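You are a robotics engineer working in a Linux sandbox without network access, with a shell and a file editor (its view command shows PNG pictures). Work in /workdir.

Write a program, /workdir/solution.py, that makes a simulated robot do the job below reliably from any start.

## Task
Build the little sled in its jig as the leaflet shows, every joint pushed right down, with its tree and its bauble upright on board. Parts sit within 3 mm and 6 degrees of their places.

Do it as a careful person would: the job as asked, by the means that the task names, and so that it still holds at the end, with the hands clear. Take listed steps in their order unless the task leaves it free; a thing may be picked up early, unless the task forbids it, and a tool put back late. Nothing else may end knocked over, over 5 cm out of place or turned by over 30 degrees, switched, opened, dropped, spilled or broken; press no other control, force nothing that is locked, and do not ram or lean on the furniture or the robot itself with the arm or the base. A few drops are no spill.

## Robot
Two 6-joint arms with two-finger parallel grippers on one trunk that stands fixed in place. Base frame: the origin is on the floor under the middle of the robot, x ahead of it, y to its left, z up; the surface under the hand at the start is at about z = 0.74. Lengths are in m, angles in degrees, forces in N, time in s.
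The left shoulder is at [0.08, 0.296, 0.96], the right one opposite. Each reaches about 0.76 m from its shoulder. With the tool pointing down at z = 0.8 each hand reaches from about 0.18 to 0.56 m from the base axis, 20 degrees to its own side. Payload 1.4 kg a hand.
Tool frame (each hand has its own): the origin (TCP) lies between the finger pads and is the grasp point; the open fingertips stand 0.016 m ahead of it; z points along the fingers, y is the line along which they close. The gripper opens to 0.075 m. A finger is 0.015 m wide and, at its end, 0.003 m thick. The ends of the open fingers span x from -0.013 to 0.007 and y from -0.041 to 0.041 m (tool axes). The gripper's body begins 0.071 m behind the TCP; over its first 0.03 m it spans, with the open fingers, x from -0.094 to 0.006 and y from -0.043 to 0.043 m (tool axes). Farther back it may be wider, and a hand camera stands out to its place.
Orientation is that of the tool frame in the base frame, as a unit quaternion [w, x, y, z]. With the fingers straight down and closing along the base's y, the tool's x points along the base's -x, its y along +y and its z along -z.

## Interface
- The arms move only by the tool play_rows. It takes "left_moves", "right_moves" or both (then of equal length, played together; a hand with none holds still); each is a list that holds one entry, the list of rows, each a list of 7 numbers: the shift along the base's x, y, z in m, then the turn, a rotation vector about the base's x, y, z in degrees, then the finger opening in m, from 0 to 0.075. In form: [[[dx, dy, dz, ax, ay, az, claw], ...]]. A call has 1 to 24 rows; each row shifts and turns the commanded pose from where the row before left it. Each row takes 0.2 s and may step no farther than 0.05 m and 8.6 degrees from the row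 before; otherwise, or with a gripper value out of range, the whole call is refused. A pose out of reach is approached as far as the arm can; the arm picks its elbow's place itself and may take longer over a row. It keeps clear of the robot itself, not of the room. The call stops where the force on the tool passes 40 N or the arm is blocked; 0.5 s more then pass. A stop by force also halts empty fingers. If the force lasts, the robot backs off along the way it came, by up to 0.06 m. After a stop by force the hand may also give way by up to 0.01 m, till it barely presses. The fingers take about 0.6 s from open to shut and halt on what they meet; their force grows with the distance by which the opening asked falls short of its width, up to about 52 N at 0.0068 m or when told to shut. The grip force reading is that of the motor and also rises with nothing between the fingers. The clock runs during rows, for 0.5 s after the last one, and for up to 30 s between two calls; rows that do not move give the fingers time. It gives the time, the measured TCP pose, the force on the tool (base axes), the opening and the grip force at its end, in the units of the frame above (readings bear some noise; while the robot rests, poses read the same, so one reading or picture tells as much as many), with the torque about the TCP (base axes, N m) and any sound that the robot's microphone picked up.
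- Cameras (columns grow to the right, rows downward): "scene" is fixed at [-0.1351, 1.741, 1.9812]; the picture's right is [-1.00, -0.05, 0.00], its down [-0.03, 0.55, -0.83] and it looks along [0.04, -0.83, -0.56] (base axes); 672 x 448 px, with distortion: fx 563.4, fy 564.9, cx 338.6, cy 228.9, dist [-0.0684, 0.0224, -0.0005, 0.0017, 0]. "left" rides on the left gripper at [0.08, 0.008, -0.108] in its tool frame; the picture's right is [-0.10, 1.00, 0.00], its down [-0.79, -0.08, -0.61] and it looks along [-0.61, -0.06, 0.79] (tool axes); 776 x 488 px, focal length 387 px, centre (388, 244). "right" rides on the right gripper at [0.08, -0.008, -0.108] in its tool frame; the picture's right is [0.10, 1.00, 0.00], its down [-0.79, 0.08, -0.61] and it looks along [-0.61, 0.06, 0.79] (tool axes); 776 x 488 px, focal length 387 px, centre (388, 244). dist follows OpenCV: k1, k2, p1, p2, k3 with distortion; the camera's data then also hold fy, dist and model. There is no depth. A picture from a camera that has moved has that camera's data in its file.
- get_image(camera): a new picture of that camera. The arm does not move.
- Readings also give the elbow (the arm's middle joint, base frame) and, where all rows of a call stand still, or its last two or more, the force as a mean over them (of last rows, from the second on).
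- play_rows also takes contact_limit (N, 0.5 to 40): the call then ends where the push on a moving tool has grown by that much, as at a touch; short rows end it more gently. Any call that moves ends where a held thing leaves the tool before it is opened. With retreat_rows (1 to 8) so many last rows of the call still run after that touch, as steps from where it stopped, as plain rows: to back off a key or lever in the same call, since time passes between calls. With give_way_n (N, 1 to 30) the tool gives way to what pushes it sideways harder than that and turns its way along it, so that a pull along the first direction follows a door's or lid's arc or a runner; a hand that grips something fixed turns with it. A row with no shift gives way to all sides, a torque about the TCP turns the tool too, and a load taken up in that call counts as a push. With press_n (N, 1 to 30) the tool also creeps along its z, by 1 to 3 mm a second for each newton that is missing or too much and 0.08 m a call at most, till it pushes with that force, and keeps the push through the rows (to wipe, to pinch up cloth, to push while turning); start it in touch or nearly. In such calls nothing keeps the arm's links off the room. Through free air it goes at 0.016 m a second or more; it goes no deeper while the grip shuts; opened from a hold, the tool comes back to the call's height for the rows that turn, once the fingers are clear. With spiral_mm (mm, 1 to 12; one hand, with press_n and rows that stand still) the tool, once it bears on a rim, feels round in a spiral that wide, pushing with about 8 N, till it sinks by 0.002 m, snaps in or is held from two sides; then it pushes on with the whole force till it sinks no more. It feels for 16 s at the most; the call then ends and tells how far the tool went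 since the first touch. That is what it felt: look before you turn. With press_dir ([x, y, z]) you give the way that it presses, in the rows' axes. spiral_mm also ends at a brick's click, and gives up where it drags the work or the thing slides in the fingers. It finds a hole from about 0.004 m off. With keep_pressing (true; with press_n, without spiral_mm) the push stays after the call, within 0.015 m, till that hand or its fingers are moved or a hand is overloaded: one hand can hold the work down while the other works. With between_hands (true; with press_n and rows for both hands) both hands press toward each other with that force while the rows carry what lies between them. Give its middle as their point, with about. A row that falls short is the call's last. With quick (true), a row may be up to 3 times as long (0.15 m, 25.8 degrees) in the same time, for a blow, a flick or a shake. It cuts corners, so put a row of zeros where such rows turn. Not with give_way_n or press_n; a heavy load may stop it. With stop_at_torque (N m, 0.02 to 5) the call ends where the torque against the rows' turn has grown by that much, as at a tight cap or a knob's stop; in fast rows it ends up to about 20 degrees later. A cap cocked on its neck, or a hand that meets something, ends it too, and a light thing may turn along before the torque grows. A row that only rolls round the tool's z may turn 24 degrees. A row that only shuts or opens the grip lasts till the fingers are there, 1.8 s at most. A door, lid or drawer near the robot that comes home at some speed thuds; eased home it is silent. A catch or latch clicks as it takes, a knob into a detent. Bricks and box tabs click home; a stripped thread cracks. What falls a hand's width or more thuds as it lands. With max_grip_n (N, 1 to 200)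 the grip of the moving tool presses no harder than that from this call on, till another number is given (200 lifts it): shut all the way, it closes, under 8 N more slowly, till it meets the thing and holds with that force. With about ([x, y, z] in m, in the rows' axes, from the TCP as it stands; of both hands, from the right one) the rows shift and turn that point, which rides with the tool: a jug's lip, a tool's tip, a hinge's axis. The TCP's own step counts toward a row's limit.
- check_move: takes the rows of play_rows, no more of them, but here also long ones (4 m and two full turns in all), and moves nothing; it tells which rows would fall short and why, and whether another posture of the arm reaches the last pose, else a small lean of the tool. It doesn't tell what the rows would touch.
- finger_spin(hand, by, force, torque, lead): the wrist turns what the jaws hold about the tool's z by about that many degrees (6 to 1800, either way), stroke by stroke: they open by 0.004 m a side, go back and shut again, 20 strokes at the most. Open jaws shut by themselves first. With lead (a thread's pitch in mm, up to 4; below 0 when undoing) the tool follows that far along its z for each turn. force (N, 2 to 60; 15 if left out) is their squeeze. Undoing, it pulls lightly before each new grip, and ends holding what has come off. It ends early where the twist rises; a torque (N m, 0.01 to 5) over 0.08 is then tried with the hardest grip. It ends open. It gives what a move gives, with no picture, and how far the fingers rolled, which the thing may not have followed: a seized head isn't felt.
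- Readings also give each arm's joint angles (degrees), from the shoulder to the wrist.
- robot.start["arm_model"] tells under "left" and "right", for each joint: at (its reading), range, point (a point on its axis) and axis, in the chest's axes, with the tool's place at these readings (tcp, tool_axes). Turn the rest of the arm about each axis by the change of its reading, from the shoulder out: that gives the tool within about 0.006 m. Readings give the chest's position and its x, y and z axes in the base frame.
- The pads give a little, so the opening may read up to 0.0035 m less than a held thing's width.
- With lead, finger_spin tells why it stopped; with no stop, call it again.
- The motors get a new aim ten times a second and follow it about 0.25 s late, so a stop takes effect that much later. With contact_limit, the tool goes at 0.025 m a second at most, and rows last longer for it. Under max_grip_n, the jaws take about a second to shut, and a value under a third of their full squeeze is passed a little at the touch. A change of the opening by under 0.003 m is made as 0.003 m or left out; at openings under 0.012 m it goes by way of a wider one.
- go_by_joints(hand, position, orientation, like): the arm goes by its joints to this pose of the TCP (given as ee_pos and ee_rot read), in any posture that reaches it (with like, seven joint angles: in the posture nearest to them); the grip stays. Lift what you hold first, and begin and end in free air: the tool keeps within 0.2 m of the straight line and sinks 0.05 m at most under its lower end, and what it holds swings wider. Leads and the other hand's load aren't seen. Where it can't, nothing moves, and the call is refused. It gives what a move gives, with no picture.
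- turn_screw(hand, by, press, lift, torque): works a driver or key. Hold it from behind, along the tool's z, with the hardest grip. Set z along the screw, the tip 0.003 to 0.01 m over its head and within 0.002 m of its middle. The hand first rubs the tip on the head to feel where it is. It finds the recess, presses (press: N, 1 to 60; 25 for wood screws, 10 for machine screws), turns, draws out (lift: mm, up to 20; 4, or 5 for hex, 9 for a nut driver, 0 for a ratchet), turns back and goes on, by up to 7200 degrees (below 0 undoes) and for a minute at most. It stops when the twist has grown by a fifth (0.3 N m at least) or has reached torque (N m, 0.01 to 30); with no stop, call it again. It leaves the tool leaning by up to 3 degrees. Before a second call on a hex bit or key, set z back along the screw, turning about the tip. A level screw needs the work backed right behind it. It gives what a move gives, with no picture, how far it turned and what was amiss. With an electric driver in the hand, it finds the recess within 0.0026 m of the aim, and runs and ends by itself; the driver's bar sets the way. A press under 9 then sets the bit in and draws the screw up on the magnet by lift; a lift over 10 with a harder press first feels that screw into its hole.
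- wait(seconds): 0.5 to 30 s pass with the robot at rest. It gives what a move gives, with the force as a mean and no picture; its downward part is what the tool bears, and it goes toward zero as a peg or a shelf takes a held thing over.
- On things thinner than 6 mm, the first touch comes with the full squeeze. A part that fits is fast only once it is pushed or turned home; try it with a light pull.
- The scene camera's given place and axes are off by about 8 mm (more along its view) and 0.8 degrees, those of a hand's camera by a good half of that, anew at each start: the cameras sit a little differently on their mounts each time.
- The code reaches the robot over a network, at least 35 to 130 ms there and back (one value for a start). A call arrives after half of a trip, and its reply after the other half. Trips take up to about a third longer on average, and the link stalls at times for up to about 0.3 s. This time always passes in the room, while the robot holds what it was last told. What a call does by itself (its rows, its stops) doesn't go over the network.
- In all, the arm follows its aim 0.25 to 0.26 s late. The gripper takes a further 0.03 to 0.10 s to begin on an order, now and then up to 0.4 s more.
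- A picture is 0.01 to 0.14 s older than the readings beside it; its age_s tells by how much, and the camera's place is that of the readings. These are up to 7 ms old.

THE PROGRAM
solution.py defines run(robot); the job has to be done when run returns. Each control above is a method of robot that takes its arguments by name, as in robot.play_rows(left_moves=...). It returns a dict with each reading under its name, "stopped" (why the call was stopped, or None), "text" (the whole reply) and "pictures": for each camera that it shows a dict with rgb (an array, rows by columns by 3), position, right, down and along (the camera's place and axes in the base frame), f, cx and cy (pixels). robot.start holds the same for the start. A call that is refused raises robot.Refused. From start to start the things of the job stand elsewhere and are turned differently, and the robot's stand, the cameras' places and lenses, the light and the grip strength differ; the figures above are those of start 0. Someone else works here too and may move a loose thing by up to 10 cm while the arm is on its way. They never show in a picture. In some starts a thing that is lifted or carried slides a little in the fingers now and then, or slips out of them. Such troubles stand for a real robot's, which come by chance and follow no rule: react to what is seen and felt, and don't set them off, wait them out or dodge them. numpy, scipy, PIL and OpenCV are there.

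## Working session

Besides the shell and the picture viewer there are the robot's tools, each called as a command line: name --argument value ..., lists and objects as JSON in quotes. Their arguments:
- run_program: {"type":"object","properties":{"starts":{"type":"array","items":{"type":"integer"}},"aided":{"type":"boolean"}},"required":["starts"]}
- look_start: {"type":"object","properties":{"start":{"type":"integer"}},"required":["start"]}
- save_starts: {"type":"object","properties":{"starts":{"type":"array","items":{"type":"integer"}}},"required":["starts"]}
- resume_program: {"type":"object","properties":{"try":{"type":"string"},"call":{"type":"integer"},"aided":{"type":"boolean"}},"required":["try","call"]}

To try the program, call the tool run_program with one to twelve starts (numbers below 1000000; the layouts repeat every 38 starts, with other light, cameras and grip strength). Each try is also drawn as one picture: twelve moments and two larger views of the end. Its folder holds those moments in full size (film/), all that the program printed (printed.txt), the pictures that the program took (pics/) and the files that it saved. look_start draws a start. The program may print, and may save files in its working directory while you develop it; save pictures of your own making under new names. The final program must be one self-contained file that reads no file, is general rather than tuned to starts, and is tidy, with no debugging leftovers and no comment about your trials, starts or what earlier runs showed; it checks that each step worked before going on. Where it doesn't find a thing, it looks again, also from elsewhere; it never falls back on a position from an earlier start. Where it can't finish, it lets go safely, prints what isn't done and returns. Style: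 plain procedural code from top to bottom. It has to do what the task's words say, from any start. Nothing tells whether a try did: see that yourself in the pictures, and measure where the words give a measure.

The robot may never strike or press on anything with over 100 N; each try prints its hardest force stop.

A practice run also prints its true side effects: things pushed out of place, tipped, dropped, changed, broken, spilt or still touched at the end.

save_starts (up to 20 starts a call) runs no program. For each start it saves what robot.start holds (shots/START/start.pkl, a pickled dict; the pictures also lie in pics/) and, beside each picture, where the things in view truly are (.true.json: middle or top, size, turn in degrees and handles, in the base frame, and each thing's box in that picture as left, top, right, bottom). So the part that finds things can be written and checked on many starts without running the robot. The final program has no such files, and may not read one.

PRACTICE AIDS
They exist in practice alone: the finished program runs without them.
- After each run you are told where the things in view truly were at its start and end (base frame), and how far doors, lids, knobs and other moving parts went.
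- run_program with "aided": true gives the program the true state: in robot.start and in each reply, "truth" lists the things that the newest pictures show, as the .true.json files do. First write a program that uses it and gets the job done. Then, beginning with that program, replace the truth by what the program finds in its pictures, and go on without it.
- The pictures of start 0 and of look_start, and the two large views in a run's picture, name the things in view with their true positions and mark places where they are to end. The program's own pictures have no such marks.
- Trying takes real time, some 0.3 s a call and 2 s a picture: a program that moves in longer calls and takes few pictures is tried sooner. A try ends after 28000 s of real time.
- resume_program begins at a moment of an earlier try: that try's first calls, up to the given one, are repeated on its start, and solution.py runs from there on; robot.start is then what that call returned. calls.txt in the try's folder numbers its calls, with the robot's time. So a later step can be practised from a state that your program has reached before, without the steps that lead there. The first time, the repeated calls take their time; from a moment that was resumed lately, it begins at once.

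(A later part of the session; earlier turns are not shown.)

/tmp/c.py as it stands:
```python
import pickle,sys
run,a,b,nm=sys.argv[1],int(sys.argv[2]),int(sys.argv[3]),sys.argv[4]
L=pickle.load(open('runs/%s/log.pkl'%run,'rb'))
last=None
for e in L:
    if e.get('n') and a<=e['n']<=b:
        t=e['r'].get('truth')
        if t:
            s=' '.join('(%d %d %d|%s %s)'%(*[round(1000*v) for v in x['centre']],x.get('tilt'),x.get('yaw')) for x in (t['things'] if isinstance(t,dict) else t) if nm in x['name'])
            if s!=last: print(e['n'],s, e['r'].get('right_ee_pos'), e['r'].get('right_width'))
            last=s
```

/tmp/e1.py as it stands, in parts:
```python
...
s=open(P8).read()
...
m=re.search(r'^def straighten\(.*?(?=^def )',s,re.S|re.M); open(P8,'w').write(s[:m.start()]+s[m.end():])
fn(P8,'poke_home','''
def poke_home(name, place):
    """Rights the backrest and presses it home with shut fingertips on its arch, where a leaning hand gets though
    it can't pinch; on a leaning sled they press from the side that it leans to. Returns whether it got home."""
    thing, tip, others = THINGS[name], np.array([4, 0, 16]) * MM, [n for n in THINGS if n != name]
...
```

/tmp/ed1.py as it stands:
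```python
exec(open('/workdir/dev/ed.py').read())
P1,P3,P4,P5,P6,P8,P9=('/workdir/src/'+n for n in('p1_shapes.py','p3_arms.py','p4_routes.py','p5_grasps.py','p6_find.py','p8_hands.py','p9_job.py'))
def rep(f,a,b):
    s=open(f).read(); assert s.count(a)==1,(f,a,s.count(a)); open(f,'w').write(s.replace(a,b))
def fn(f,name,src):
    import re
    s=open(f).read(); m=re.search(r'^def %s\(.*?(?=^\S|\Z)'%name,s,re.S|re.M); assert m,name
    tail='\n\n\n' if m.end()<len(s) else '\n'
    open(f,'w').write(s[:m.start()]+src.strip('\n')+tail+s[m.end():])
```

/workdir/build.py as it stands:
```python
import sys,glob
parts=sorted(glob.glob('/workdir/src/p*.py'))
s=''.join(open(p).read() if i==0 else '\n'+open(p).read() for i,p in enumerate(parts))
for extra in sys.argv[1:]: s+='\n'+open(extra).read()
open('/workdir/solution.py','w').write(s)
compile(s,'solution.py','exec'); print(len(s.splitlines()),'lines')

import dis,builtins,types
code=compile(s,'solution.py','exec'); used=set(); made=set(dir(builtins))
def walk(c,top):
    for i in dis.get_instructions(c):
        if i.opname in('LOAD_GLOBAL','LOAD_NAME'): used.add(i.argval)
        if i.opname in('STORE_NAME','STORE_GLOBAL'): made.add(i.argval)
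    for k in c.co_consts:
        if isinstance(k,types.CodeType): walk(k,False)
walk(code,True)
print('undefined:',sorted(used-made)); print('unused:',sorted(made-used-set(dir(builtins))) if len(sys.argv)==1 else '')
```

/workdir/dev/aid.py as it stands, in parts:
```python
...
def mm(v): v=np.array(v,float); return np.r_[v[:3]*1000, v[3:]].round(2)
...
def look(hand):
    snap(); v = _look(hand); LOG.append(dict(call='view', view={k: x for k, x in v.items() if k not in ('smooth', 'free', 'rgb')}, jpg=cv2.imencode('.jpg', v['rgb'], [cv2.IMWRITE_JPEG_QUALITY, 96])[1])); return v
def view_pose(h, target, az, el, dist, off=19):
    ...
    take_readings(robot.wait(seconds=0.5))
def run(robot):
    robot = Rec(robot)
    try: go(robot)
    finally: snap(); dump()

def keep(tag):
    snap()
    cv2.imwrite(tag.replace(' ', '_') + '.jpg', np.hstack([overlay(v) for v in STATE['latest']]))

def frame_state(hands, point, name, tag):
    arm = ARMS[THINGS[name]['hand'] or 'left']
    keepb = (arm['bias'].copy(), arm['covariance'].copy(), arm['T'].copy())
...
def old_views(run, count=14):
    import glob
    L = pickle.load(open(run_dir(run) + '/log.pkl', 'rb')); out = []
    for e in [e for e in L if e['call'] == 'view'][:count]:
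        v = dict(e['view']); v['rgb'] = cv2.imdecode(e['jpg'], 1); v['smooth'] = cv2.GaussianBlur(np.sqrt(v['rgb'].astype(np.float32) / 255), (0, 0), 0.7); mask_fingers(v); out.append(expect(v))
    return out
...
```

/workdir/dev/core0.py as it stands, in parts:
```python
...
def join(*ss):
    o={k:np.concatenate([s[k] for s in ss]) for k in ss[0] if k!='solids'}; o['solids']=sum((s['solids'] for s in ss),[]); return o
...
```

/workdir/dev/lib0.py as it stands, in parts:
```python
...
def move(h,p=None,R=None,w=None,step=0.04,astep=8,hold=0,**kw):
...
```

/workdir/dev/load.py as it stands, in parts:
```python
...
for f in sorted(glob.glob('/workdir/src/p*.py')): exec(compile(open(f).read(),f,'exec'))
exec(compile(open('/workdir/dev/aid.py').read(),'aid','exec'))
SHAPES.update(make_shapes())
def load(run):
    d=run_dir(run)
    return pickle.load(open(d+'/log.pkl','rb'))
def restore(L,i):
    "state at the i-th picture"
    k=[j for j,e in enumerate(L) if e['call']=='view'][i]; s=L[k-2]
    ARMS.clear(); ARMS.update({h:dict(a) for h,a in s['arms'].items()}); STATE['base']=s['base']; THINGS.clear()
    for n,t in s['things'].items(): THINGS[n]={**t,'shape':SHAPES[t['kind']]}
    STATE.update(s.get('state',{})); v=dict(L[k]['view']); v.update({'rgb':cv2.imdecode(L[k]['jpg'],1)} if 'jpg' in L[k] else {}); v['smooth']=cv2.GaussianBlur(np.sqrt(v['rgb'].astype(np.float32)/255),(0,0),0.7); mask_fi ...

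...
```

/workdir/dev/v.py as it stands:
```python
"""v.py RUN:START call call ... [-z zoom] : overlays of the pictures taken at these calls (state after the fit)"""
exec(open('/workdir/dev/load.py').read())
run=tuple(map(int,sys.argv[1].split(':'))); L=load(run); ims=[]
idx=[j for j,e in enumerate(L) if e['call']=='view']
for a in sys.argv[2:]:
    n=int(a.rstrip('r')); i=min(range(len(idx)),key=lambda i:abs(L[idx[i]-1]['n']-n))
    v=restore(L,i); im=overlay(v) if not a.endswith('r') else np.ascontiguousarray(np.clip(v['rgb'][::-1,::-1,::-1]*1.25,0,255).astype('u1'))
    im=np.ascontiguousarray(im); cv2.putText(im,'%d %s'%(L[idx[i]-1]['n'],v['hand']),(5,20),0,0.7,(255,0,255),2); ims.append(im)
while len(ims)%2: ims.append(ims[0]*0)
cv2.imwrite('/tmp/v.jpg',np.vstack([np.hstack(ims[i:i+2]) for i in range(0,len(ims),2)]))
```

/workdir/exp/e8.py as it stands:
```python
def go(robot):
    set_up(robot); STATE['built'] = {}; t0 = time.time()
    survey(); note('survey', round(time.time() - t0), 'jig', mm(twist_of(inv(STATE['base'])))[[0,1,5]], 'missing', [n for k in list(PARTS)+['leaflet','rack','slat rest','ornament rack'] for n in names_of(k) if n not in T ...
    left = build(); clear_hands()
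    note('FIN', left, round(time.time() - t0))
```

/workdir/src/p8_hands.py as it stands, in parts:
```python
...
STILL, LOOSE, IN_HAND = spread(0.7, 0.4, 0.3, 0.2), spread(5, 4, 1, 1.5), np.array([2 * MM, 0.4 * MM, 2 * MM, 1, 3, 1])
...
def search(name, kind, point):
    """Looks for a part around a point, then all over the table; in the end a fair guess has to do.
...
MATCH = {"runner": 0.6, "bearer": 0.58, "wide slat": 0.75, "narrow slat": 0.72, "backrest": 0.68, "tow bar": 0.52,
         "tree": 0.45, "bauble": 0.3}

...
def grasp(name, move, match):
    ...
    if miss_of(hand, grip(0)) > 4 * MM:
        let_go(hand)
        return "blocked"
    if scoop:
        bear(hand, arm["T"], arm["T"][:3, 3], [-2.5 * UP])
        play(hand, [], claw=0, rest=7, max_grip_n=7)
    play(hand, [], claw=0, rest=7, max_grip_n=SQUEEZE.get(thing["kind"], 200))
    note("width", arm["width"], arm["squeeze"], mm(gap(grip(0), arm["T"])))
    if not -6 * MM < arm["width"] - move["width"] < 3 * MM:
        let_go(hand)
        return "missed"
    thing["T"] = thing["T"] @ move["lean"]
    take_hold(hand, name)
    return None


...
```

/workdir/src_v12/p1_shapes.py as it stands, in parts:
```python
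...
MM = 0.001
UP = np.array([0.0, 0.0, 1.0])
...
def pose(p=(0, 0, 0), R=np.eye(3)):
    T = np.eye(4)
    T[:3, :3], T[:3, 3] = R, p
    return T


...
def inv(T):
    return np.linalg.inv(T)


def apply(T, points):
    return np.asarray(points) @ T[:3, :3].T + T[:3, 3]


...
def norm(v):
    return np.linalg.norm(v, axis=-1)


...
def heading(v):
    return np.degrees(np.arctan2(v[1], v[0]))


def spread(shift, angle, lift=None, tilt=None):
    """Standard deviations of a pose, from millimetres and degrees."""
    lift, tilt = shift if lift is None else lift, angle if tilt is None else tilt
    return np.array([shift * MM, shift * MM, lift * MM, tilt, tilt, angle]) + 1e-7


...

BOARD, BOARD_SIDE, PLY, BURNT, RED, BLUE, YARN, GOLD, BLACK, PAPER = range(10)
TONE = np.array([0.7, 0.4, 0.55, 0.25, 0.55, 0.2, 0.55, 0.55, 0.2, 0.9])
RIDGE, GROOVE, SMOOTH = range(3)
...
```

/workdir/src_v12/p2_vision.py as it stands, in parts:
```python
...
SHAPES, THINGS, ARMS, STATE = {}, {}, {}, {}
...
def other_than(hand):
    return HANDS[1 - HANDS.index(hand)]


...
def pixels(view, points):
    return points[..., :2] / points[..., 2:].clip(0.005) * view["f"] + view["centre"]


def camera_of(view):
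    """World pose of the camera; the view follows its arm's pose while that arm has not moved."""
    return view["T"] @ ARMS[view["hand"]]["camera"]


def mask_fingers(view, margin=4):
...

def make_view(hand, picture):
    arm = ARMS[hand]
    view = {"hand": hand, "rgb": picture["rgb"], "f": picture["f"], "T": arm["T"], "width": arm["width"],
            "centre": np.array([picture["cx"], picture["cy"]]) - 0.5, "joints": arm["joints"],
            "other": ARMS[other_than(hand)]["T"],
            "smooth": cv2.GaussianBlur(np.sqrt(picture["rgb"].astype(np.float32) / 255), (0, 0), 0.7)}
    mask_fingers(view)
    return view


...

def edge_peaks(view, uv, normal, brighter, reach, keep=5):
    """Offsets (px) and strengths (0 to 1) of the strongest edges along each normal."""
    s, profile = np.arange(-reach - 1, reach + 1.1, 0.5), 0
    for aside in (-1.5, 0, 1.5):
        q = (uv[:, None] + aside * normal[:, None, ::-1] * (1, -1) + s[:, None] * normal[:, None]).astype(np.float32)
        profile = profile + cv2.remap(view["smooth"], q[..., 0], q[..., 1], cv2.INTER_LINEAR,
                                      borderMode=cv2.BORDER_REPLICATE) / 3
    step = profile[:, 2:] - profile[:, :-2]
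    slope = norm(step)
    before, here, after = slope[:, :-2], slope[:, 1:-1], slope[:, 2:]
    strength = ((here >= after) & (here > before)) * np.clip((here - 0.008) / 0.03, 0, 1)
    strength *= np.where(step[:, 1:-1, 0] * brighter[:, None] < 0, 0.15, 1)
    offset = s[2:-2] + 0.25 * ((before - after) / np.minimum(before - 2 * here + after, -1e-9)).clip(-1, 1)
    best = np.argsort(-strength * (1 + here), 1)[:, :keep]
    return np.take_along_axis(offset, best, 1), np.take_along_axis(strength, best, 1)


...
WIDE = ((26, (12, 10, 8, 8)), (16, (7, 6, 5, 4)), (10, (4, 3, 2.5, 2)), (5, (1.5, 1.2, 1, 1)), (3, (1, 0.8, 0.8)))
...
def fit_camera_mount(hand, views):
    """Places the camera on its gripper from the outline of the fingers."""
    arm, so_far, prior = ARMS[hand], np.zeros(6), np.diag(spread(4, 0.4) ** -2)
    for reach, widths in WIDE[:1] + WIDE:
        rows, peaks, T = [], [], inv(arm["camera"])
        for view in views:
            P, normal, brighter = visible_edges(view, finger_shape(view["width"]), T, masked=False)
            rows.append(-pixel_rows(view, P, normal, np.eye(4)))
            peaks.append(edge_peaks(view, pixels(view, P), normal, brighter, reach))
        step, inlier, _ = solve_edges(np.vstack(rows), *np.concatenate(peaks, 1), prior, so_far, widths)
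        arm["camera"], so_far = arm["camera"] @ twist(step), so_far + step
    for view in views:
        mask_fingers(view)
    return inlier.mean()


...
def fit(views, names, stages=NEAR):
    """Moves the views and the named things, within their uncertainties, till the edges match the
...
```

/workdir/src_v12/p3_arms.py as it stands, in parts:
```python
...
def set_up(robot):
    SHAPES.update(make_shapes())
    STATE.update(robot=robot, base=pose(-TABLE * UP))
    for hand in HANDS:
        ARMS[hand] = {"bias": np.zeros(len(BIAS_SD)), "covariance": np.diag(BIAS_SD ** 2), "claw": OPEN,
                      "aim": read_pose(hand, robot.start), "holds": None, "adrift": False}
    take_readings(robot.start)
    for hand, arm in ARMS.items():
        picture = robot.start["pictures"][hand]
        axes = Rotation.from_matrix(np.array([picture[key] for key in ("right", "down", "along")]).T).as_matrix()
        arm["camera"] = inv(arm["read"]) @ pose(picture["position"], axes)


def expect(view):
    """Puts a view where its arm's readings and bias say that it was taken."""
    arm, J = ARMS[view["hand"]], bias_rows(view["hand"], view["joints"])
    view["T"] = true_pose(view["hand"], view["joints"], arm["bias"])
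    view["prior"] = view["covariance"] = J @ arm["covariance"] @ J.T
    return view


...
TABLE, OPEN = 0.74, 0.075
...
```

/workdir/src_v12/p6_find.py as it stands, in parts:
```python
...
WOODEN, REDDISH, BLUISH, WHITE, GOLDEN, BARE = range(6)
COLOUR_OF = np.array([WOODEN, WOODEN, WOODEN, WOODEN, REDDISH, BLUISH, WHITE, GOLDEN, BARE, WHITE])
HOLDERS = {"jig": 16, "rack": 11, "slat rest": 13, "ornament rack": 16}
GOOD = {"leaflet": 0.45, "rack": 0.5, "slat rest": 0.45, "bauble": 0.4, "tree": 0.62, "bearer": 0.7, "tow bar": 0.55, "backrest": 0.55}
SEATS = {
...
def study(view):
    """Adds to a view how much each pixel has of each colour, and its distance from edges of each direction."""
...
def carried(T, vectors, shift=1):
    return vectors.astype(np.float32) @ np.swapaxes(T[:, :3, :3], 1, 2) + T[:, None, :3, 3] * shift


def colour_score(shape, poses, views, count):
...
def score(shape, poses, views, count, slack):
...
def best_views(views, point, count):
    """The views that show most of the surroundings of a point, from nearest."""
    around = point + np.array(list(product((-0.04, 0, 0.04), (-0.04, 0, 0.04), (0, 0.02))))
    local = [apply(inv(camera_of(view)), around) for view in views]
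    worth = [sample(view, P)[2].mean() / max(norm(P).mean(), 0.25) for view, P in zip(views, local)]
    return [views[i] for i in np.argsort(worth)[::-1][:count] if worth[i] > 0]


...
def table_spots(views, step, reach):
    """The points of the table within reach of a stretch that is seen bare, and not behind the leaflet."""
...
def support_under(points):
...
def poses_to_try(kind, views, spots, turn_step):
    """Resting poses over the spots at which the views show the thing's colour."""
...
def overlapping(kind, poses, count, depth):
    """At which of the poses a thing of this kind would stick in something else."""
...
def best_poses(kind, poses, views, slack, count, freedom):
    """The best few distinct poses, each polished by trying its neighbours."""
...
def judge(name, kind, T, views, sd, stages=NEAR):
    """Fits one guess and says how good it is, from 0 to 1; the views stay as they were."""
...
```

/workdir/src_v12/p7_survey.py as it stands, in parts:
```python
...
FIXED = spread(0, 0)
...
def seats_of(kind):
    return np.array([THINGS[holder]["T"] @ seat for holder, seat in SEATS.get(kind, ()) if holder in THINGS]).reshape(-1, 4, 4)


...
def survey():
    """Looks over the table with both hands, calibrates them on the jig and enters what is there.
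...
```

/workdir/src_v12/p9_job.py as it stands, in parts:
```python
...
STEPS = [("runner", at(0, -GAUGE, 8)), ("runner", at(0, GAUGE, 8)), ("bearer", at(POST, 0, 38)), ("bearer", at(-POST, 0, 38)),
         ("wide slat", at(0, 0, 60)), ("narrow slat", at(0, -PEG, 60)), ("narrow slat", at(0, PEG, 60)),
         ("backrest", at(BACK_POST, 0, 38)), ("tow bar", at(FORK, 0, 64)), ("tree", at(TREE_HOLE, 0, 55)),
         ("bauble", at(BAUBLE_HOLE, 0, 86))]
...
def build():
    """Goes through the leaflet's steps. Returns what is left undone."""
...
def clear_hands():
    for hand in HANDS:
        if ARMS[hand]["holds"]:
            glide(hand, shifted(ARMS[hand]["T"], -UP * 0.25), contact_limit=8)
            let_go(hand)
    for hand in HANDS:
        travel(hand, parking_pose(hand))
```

```bash
cd /workdir && cat > /tmp/e2.py <<'EOF'
exec(open('/tmp/ed1.py').read())
P2='/workdir/src/p2_vision.py'
fn(P2,'make_view','''
def softened(rgb):
    """A picture made ready for finding edges; and once more, without such fine lines as those of the tree's yarn."""
    plain = cv2.medianBlur(cv2.morphologyEx(rgb, cv2.MORPH_CLOSE, np.ones((5, 5))), 7)
    return {key: cv2.GaussianBlur(np.sqrt(picture.astype(np.float32) / 255), (0, 0), 0.7)
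            for key, picture in (("smooth", rgb), ("plain", plain))}


def make_view(hand, picture):
    arm = ARMS[hand]
    view = {"hand": hand, "rgb": picture["rgb"], "f": picture["f"], "T": arm["T"], "width": arm["width"],
            "centre": np.array([picture["cx"], picture["cy"]]) - 0.5, "joints": arm["joints"],
            "other": ARMS[other_than(hand)]["T"], **softened(picture["rgb"])}
    mask_fingers(view)
    return view
''')
rep(P2,'def edge_peaks(view, uv,','def edge_peaks(picture, uv,')
rep(P2,'''cv2.remap(view["smooth"], q[..., 0], q[..., 1], cv2.INTER_LINEAR,
                                      borderMode=cv2.BORDER_REPLICATE) / 3''','''cv2.remap(picture, q[..., 0], q[..., 1], cv2.INTER_LINEAR, borderMode=cv2.BORDER_REPLICATE) / 3''')
rep(P2,'''            peaks.append(edge_peaks(view, pixels(view, P), normal, brighter, reach))
        step''','''            peaks.append(edge_peaks(view["smooth"], pixels(view, P), normal, brighter, reach))
        step''')
rep(P2,'''peaks.append(edge_peaks(view, pixels(view, P), normal, brighter, reach))
            owners''','''peaks.append(edge_peaks(view["plain" if name == "tree" else "smooth"], pixels(view, P), normal, brighter, reach))
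            owners''')
rep('dev/aid.py',"if k not in ('smooth', 'free', 'rgb')","if k not in ('smooth', 'plain', 'free', 'rgb')")
rep('dev/aid.py',"v['smooth'] = cv2.GaussianBlur(np.sqrt(v['rgb'].astype(np.float32) / 255), (0, 0), 0.7)","v.update(softened(v['rgb']))")
rep('dev/load.py',"v['smooth']=cv2.GaussianBlur(np.sqrt(v['rgb'].astype(np.float32)/255),(0,0),0.7)","v.update(softened(v['rgb']))")
rep(P8,'if not -6 * MM < arm["width"] - move["width"] < 3 * MM:','if not -max(6 * MM, 0.3 * move["width"]) < arm["width"] - move["width"] < 3 * MM:')
EOF
python3 /tmp/e2.py; python3 build.py; python3 dev/v.py 53:124 968 972 975 979 983 1006; python3 /tmp/c.py 053_start124 958 975 tree | tail -5
```

```text
2282 lines
undefined: ['keep', 'mm', 'note', 'note_truth']
unused: ['BLUE', 'between', 'build', 'clear_hands', 'set_up', 'survey']
958 (614 -102 777|0 29.0) [0.6199, -0.0968, 0.7799] 0.0395
961 (614 -103 778|3 25.0) [0.6217, -0.0964, 0.7768] 0.0218
963 (648 -80 755|86 20.0) [0.6209, -0.0965, 0.7738] 0.0338
964 (644 -72 750|101 -61.0) [0.62, -0.0968, 0.7786] 0.0338
```

View /tmp/v.jpg

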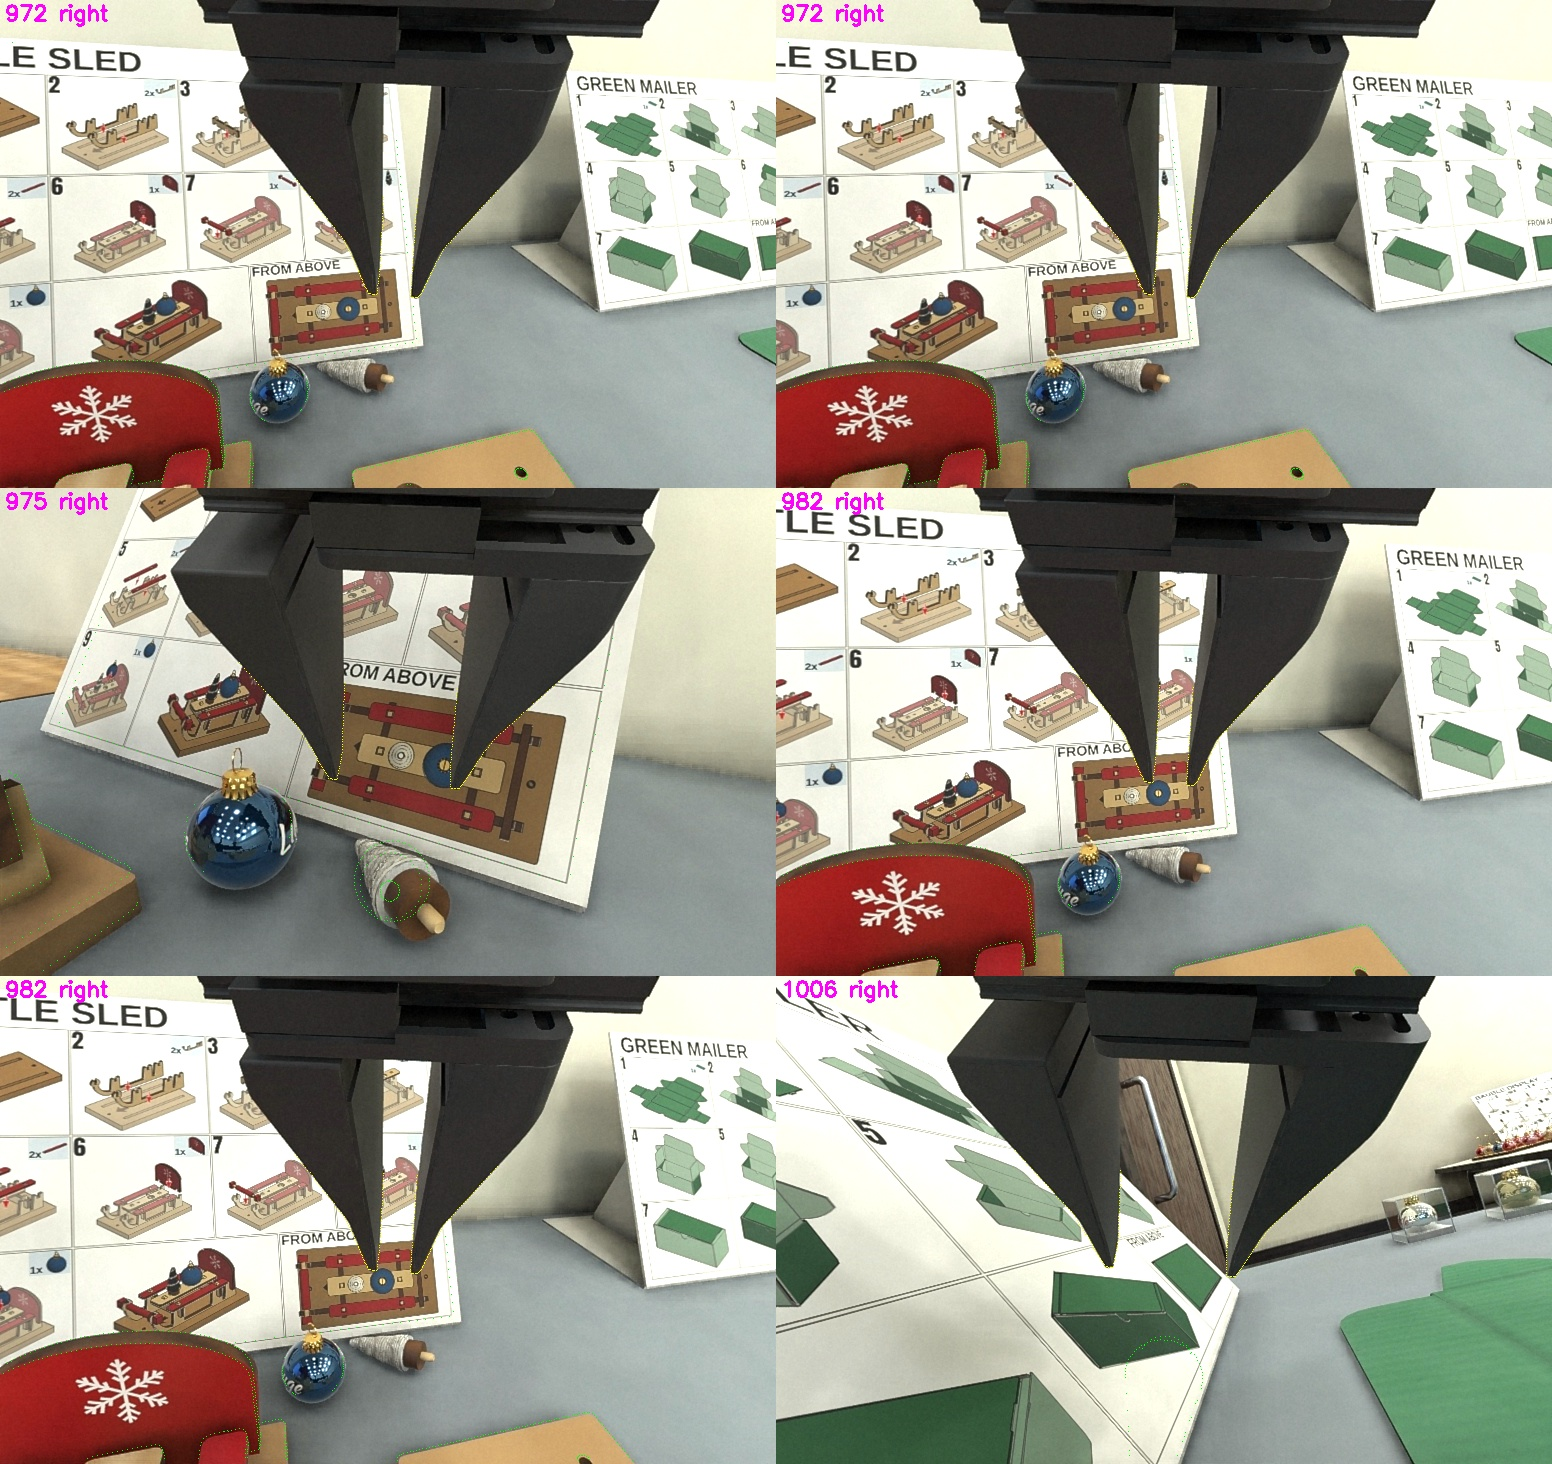

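```bash
cd /workdir && cat > dev/t93.py <<'EOF'
exec(open('/workdir/dev/load.py').read())
run=(53,124); L=load(run); idx=[j for j,e in enumerate(L) if e['call']=='view']
ns=[L[j-1]['n'] for j in idx]; print([ (n,L[j]['view']['hand'][0]) for n,j in zip(ns,idx) if 960<n<1040])
def views_at(a,b):
    out=[]
    for i,n in enumerate(ns):
        if a<=n<=b:
            v=restore(L,i); expect(v); names=[n for n in THINGS if n not in('leaflet','tree')]
            for nm in names: THINGS[nm]['sd']=FIXED if nm=='jig' else STILL
            fit([v],names,WIDE); out.append(study(v))
    return out
old=None
for a,b in ((966,972),(976,983)):
    views=views_at(a,b); THINGS.pop('tree',None); old=old or old_views(run)
    point=apply(STATE['base'],(0.644,-0.072,0.75)); print(len(views),'true centre',point/MM, apply(inv(THINGS['leaflet']['T']),point)/MM)
    spots=table_spots(views+old,0.005,0.2); spots=spots[norm(spots-point*(1,1,0))<0.16]
    print('spots',len(spots),norm(spots-point*(1,1,0)).min())
    poses=poses_to_try('tree',views,spots,12); d=norm(carried(poses,np.array([[0,0,.0375]]))[:,0]-point); print(len(poses),np.sort(d)[:3])
    near=poses[d<0.008]; s=score(SHAPES['tree'],near,views,120,3*MM); print('near scores',np.sort(s)[::-1][:5],'overlap',overlapping('tree',near,16,0)[np.argsort(-s)[:10]])
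    for T in best_poses('tree',poses[poses[:,2,2]<.9],views,3*MM,4,spread(3,4,0,0))+[near[s.argmax()]]:
        q,T2=judge('tree','tree',T,views,spread(4,4,1,1)); print(mm(np.r_[apply(T2,(0,0,.0375))-point,0,0,0])[:3],'%.0f'%heading(T2[:,2]),'score %.2f q %.2f col %.2f'%(score(SHAPES['tree'],T2[None],views,120,3*MM)[0],q,colour_score(SHAPES['tree'],T2[None],views,100)[0]))
v=views[0]; cv2.imwrite('/tmp/v.jpg',np.vstack([v['colours'][WHITE][::-1,::-1],v['colours'][WOODEN][::-1,::-1]]))
EOF
python3 dev/t93.py
```

```text
[(972, 'r'), (975, 'r'), (982, 'r'), (985, 'l'), (991, 'l'), (996, 'r'), (1001, 'r'), (1006, 'r'), (1013, 'r'), (1016, 'l'), (1021, 'l'), (1026, 'r'), (1031, 'r')]
1 true centre [ 172.88855299 -148.40265488   10.        ] [ -35.26674837 -136.67241125    7.61077061]
spots 2291 0.002236067977500526
2993 [0.00116793 0.00128269 0.00144959]
near scores [0.16834409 0.15885964 0.1580129  0.14883749 0.13911487] overlap [False False False False False False  True False False False]
[ 7.53 -8.83  0.45] 35 score 0.19 q 0.23 col 0.41
[-0.86 -4.2   1.01] 48 score 0.15 q 0.29 col 0.33
[  5.95 -11.15   0.38] 35 score 0.19 q 0.29 col 0.39
[ 0.73 -4.35  0.96] 51 score 0.16 q 0.29 col 0.34
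[ 4.76 -2.28  0.29] 48 score 0.16 q 0.33 col 0.35
1 true centre [ 172.88855299 -148.40265488   10.        ] [ -35.26674837 -136.67241125    7.61077061]
spots 2291 0.002236067977500526
2441 [0.00266275 0.00298052 0.00302565]
near scores [0.1388687  0.12497467 0.1229927  0.11180877 0.11027442] overlap [False False False  True False False False False False False]
[ 3.98 -5.74  0.9 ] 38 score 0.15 q 0.22 col 0.34
[27.11 21.41  0.4 ] -103 score 0.14 q 0.14 col 0.29
[ 4.58 -6.49  0.81] 37 score 0.16 q 0.22 col 0.35
[20.31 -1.1   0.62] -116 score 0.11 q 0.13 col 0.27
[ 6.24 -0.4   0.7 ] 39 score 0.12 q 0.14 col 0.27
```

View /tmp/v.jpg

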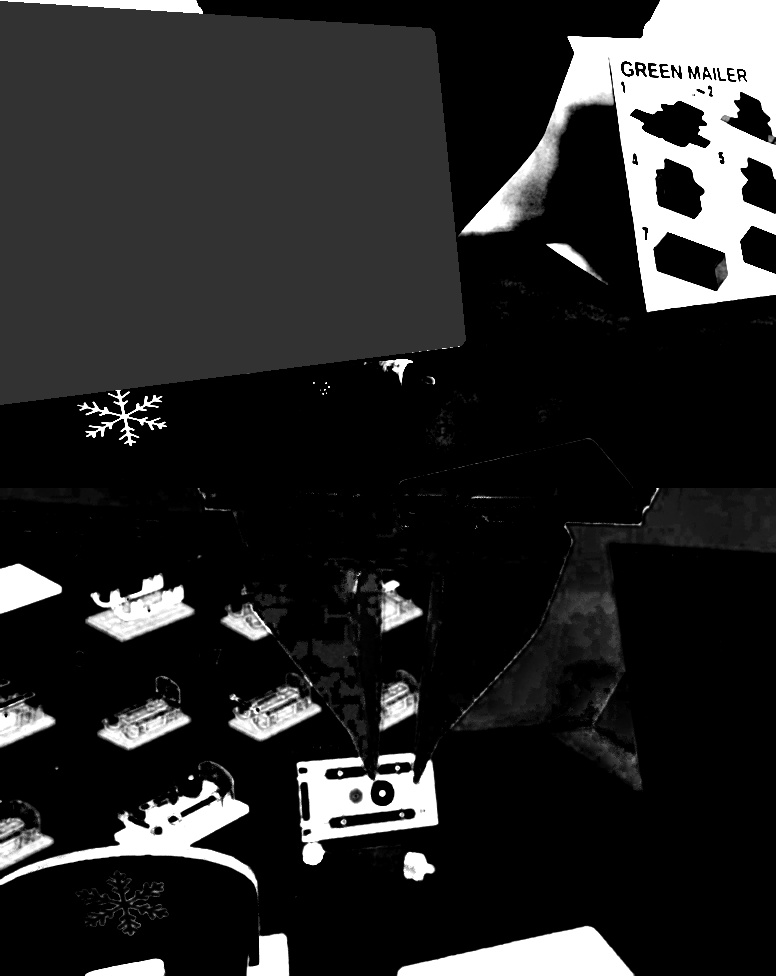

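```bash
cd /workdir && cat > dev/t94.py <<'EOF'
exec(open('/workdir/dev/load.py').read())
ims=[]
for run,ns in [((53,124),(972,982,0)),((53,114),(0,0)),((53,150),(0,0)),((53,126),(0,0)),((53,121),(0,)),((49,40),(0,)),((49,41),(0,))]:
    L=load(run); idx=[j for j,e in enumerate(L) if e['call']=='view']; used=[]
    restore(L,15); T=THINGS['tree']['T']; base=STATE['base']; arms={h:dict(a) for h,a in ARMS.items()}; things=dict(THINGS)
    for n in ns:
        if n:
            v=restore(L,min(range(len(idx)),key=lambda i:abs(L[idx[i]-1]['n']-n))); p=apply(STATE['base'],(0.644,-0.072,0.75))
        else:
            vs=[restore(L,i) for i in range(14)]; ARMS.update(arms); STATE['base']=base; THINGS.update(things); vs=[expect(v) for v in vs]
            p=apply(T,(0,0,.0375)); v=best_views(vs,p,3)[len(used)]; used.append(1)
        c=pixels(v,apply(inv(camera_of(v)),p)).astype(int).clip((70,70),(706,418))
        study(v); fine=cv2.blur(np.log((v['plain']+.02)/(v['smooth']+.02)).mean(-1),(5,5))
        g=lambda a:cv2.cvtColor(a.astype('u1'),cv2.COLOR_GRAY2BGR)
        ims.append(np.vstack([a[c[1]-70:c[1]+70,c[0]-70:c[0]+70][::-1,::-1] for a in (v['rgb'][...,::-1],g(v['colours'][WHITE]),g((fine*2000).clip(0,255)))]))
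    del L
cv2.imwrite('/tmp/v.jpg',np.hstack(ims))
EOF
python3 dev/t94.py
```

```text
(no output)
```

View /tmp/v.jpg

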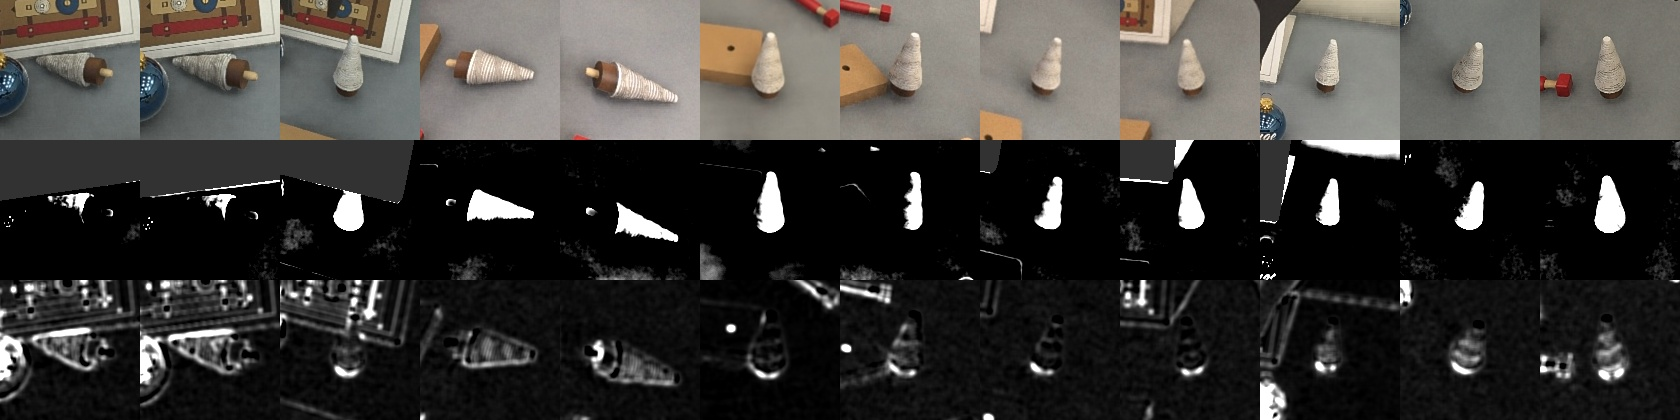

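```bash
cd /workdir && cat > dev/t95.py <<'EOF'
exec(open('/workdir/dev/load.py').read())
runs=[(49,38),(49,40),(49,41),(49,43),(49,46),(49,48),(49,49),(49,69),(50,77),(50,85),(50,88),(50,89),(50,91),(50,93),(53,114),(53,121),(53,123),(53,124),(53,126),(51,128),(53,150)]
for run in runs[int(sys.argv[1])::2]:
    L=load(run); vs=[restore(L,i) for i in range(14)]; restore(L,14); del L
    T0=THINGS.pop('tree')['T']; p=apply(T0,(0,0,.0375))
    for v in vs:
        expect(v); names=[n for n in THINGS if n!='leaflet']
        for nm in names: THINGS[nm]['sd']=FIXED
        fit([v],names,WIDE[1:]); v['prior']=v['covariance']+np.diag(spread(1,.3)**2); study(v)
    spots=table_spots(vs,0.005,0.08); spots=spots[support_under(spots)==0]
    poses=np.concatenate([poses_to_try('tree',vs,spots,12),seats_of('tree')]); d=norm(carried(poses,np.array([[0,0,.0375]]))[:,0]-p); out=[]
    up=(poses[:,2,2]>.9)==(T0[2,2]>.9)
    for label,sel in (('true',(d<0.012)&up),('askew',(d<0.05)&~up),('far',d>0.08)):
        tries=best_poses('tree',poses[sel],vs,3*MM,3,spread(3,4,0,0)) if sel.any() else []
        q=[max([judge('tree','tree',T,[{**v,'plain':v[k]} for v in vs],spread(4,4,1,1))[0] for T in tries],default=0) for k in ('smooth','plain')]
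        out.append('%s %.2f %.2f'%(label,*q))
    print(run,'up' if T0[2,2]>.9 else 'ly',' | '.join(out),flush=True)
EOF
(OMP_NUM_THREADS=1 python3 dev/t95.py 0 > /tmp/o0.txt 2>&1 &) ; OMP_NUM_THREADS=1 python3 dev/t95.py 1 > /tmp/o1.txt 2>&1; sleep 25; cat /tmp/o0.txt /tmp/o1.txt
```

```text
(49, 38) ly true 0.83 0.61 | askew 0.11 0.08 | far 0.34 0.26
(49, 41) up true 0.87 0.69 | askew 0.42 0.24 | far 0.43 0.32
(49, 46) up true 0.86 0.73 | askew 0.26 0.16 | far 0.47 0.27
(49, 49) up true 0.85 0.71 | askew 0.20 0.12 | far 0.37 0.30
Traceback (most recent call last):
  File "/workdir/dev/t95.py", line 4, in <module>
    L=load(run); vs=[restore(L,i) for i in range(14)]; restore(L,14); del L
                                                       ~~~~~~~^^^^^^
  File "<string>", line 10, in restore
IndexError: list index out of range
(49, 40) up true 0.88 0.71 | askew 0.23 0.12 | far 0.42 0.28
(49, 43) up true 0.89 0.72 | askew 0.24 0.15 | far 0.40 0.31
(49, 48) up true 0.86 0.66 | askew 0.34 0.20 | far 0.44 0.34
(49, 69) up true 0.81 0.76 | askew 0.39 0.23 | far 0.32 0.26
Traceback (most recent call last):
  File "/workdir/dev/t95.py", line 4, in <module>
    L=load(run); vs=[restore(L,i) for i in range(14)]; restore(L,14); del L
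                                                       ~~~~~~~^^^^^^
  File "<string>", line 10, in restore
IndexError: list index out of range
```

```bash
cd /workdir && sed -i 's/restore(L,14); del L/restore_snap(L,32 if any(e.get("n")==33 for e in L) else None) if run[0]==50 else restore(L,14); del L/; s/for run in runs\[int/for run in runs[8:][int/' dev/t95.py; (OMP_NUM_THREADS=1 python3 dev/t95.py 0 > /tmp/o0.txt 2>&1 &) ; OMP_NUM_THREADS=1 python3 dev/t95.py 1 > /tmp/o1.txt 2>&1; sleep 25; cat /tmp/o0.txt /tmp/o1.txt
```

```text
(50, 77) ly true 0.89 0.64 | askew 0.17 0.13 | far 0.47 0.30
(50, 88) up true 0.85 0.64 | askew 0.38 0.21 | far 0.35 0.26
(50, 91) up true 0.88 0.72 | askew 0.28 0.12 | far 0.34 0.29
(53, 114) ly true 0.87 0.63 | askew 0.11 0.08 | far 0.39 0.29
(53, 123) up true 0.89 0.72 | askew 0.20 0.09 | far 0.41 0.29
(53, 126) up true 0.85 0.64 | askew 0.28 0.22 | far 0.36 0.29
(53, 150) up true 0.83 0.72 | askew 0.32 0.20 | far 0.34 0.27
(50, 85) up true 0.86 0.72 | askew 0.23 0.12 | far 0.39 0.30
(50, 89) up true 0.88 0.71 | askew 0.18 0.12 | far 0.41 0.26
(50, 93) up true 0.87 0.71 | askew 0.31 0.17 | far 0.34 0.32
(53, 121) up true 0.87 0.64 | askew 0.42 0.27 | far 0.40 0.28
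(53, 124) up true 0.81 0.65 | askew 0.30 0.20 | far 0.45 0.30
(51, 128) up true 0.89 0.65 | askew 0.15 0.09 | far 0.40 0.32
```

```bash
cd /workdir && cat > /tmp/e3.py <<'EOF'
exec(open('/tmp/ed1.py').read())
rep(P6,'"tree": 0.62','"tree": 0.47')
rep(P8,'"tree": 0.45','"tree": 0.38')
rep(P3,'STATE.update(robot=robot, base=pose(-TABLE * UP))','STATE.update(robot=robot, base=pose(-TABLE * UP), built={})')
rep(P1,'RED, BLUE, YARN, GOLD, BLACK, PAPER = range(10)','RED, YARN, GOLD, BLACK, PAPER = range(9)')
rep(P1,'0.55, 0.2, 0.55, 0.55, 0.2, 0.9])','0.55, 0.55, 0.55, 0.2, 0.9])')
rep(P6,'REDDISH, BLUISH, WHITE, GOLDEN, BARE, WHITE])','REDDISH, WHITE, GOLDEN, BARE, WHITE])')
import re
s=open(P1).read(); m=re.search(r'^def between\(.*?(?=^def )',s,re.S|re.M); open(P1,'w').write(s[:m.start()]+s[m.end():])
open(P9,'a').write('''

def run(robot):
    set_up(robot)
    try:
        undone = build() if survey() else ["the jig was not found, so nothing is built"]
    except robot.Refused as refusal:
        undone = [f"a move was refused ({refusal})"] + [f"{kind} not fitted" for kind, _ in STEPS[len(STATE["built"]):]]
    clear_hands()
    print("Not done: " + "; ".join(undone) if undone else "The sled is built.")
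''')
EOF
python3 /tmp/e3.py; python3 build.py; cp -r src src_v13; python3 build.py dev/aid.py exp/e8.py; df -h /workdir | tail -1
```

```text
2287 lines
undefined: ['keep', 'mm', 'note', 'note_truth']
unused: ['run']
2443 lines
undefined: []
unused: 
/dev/vda        252G   17G   65G  21% /
```

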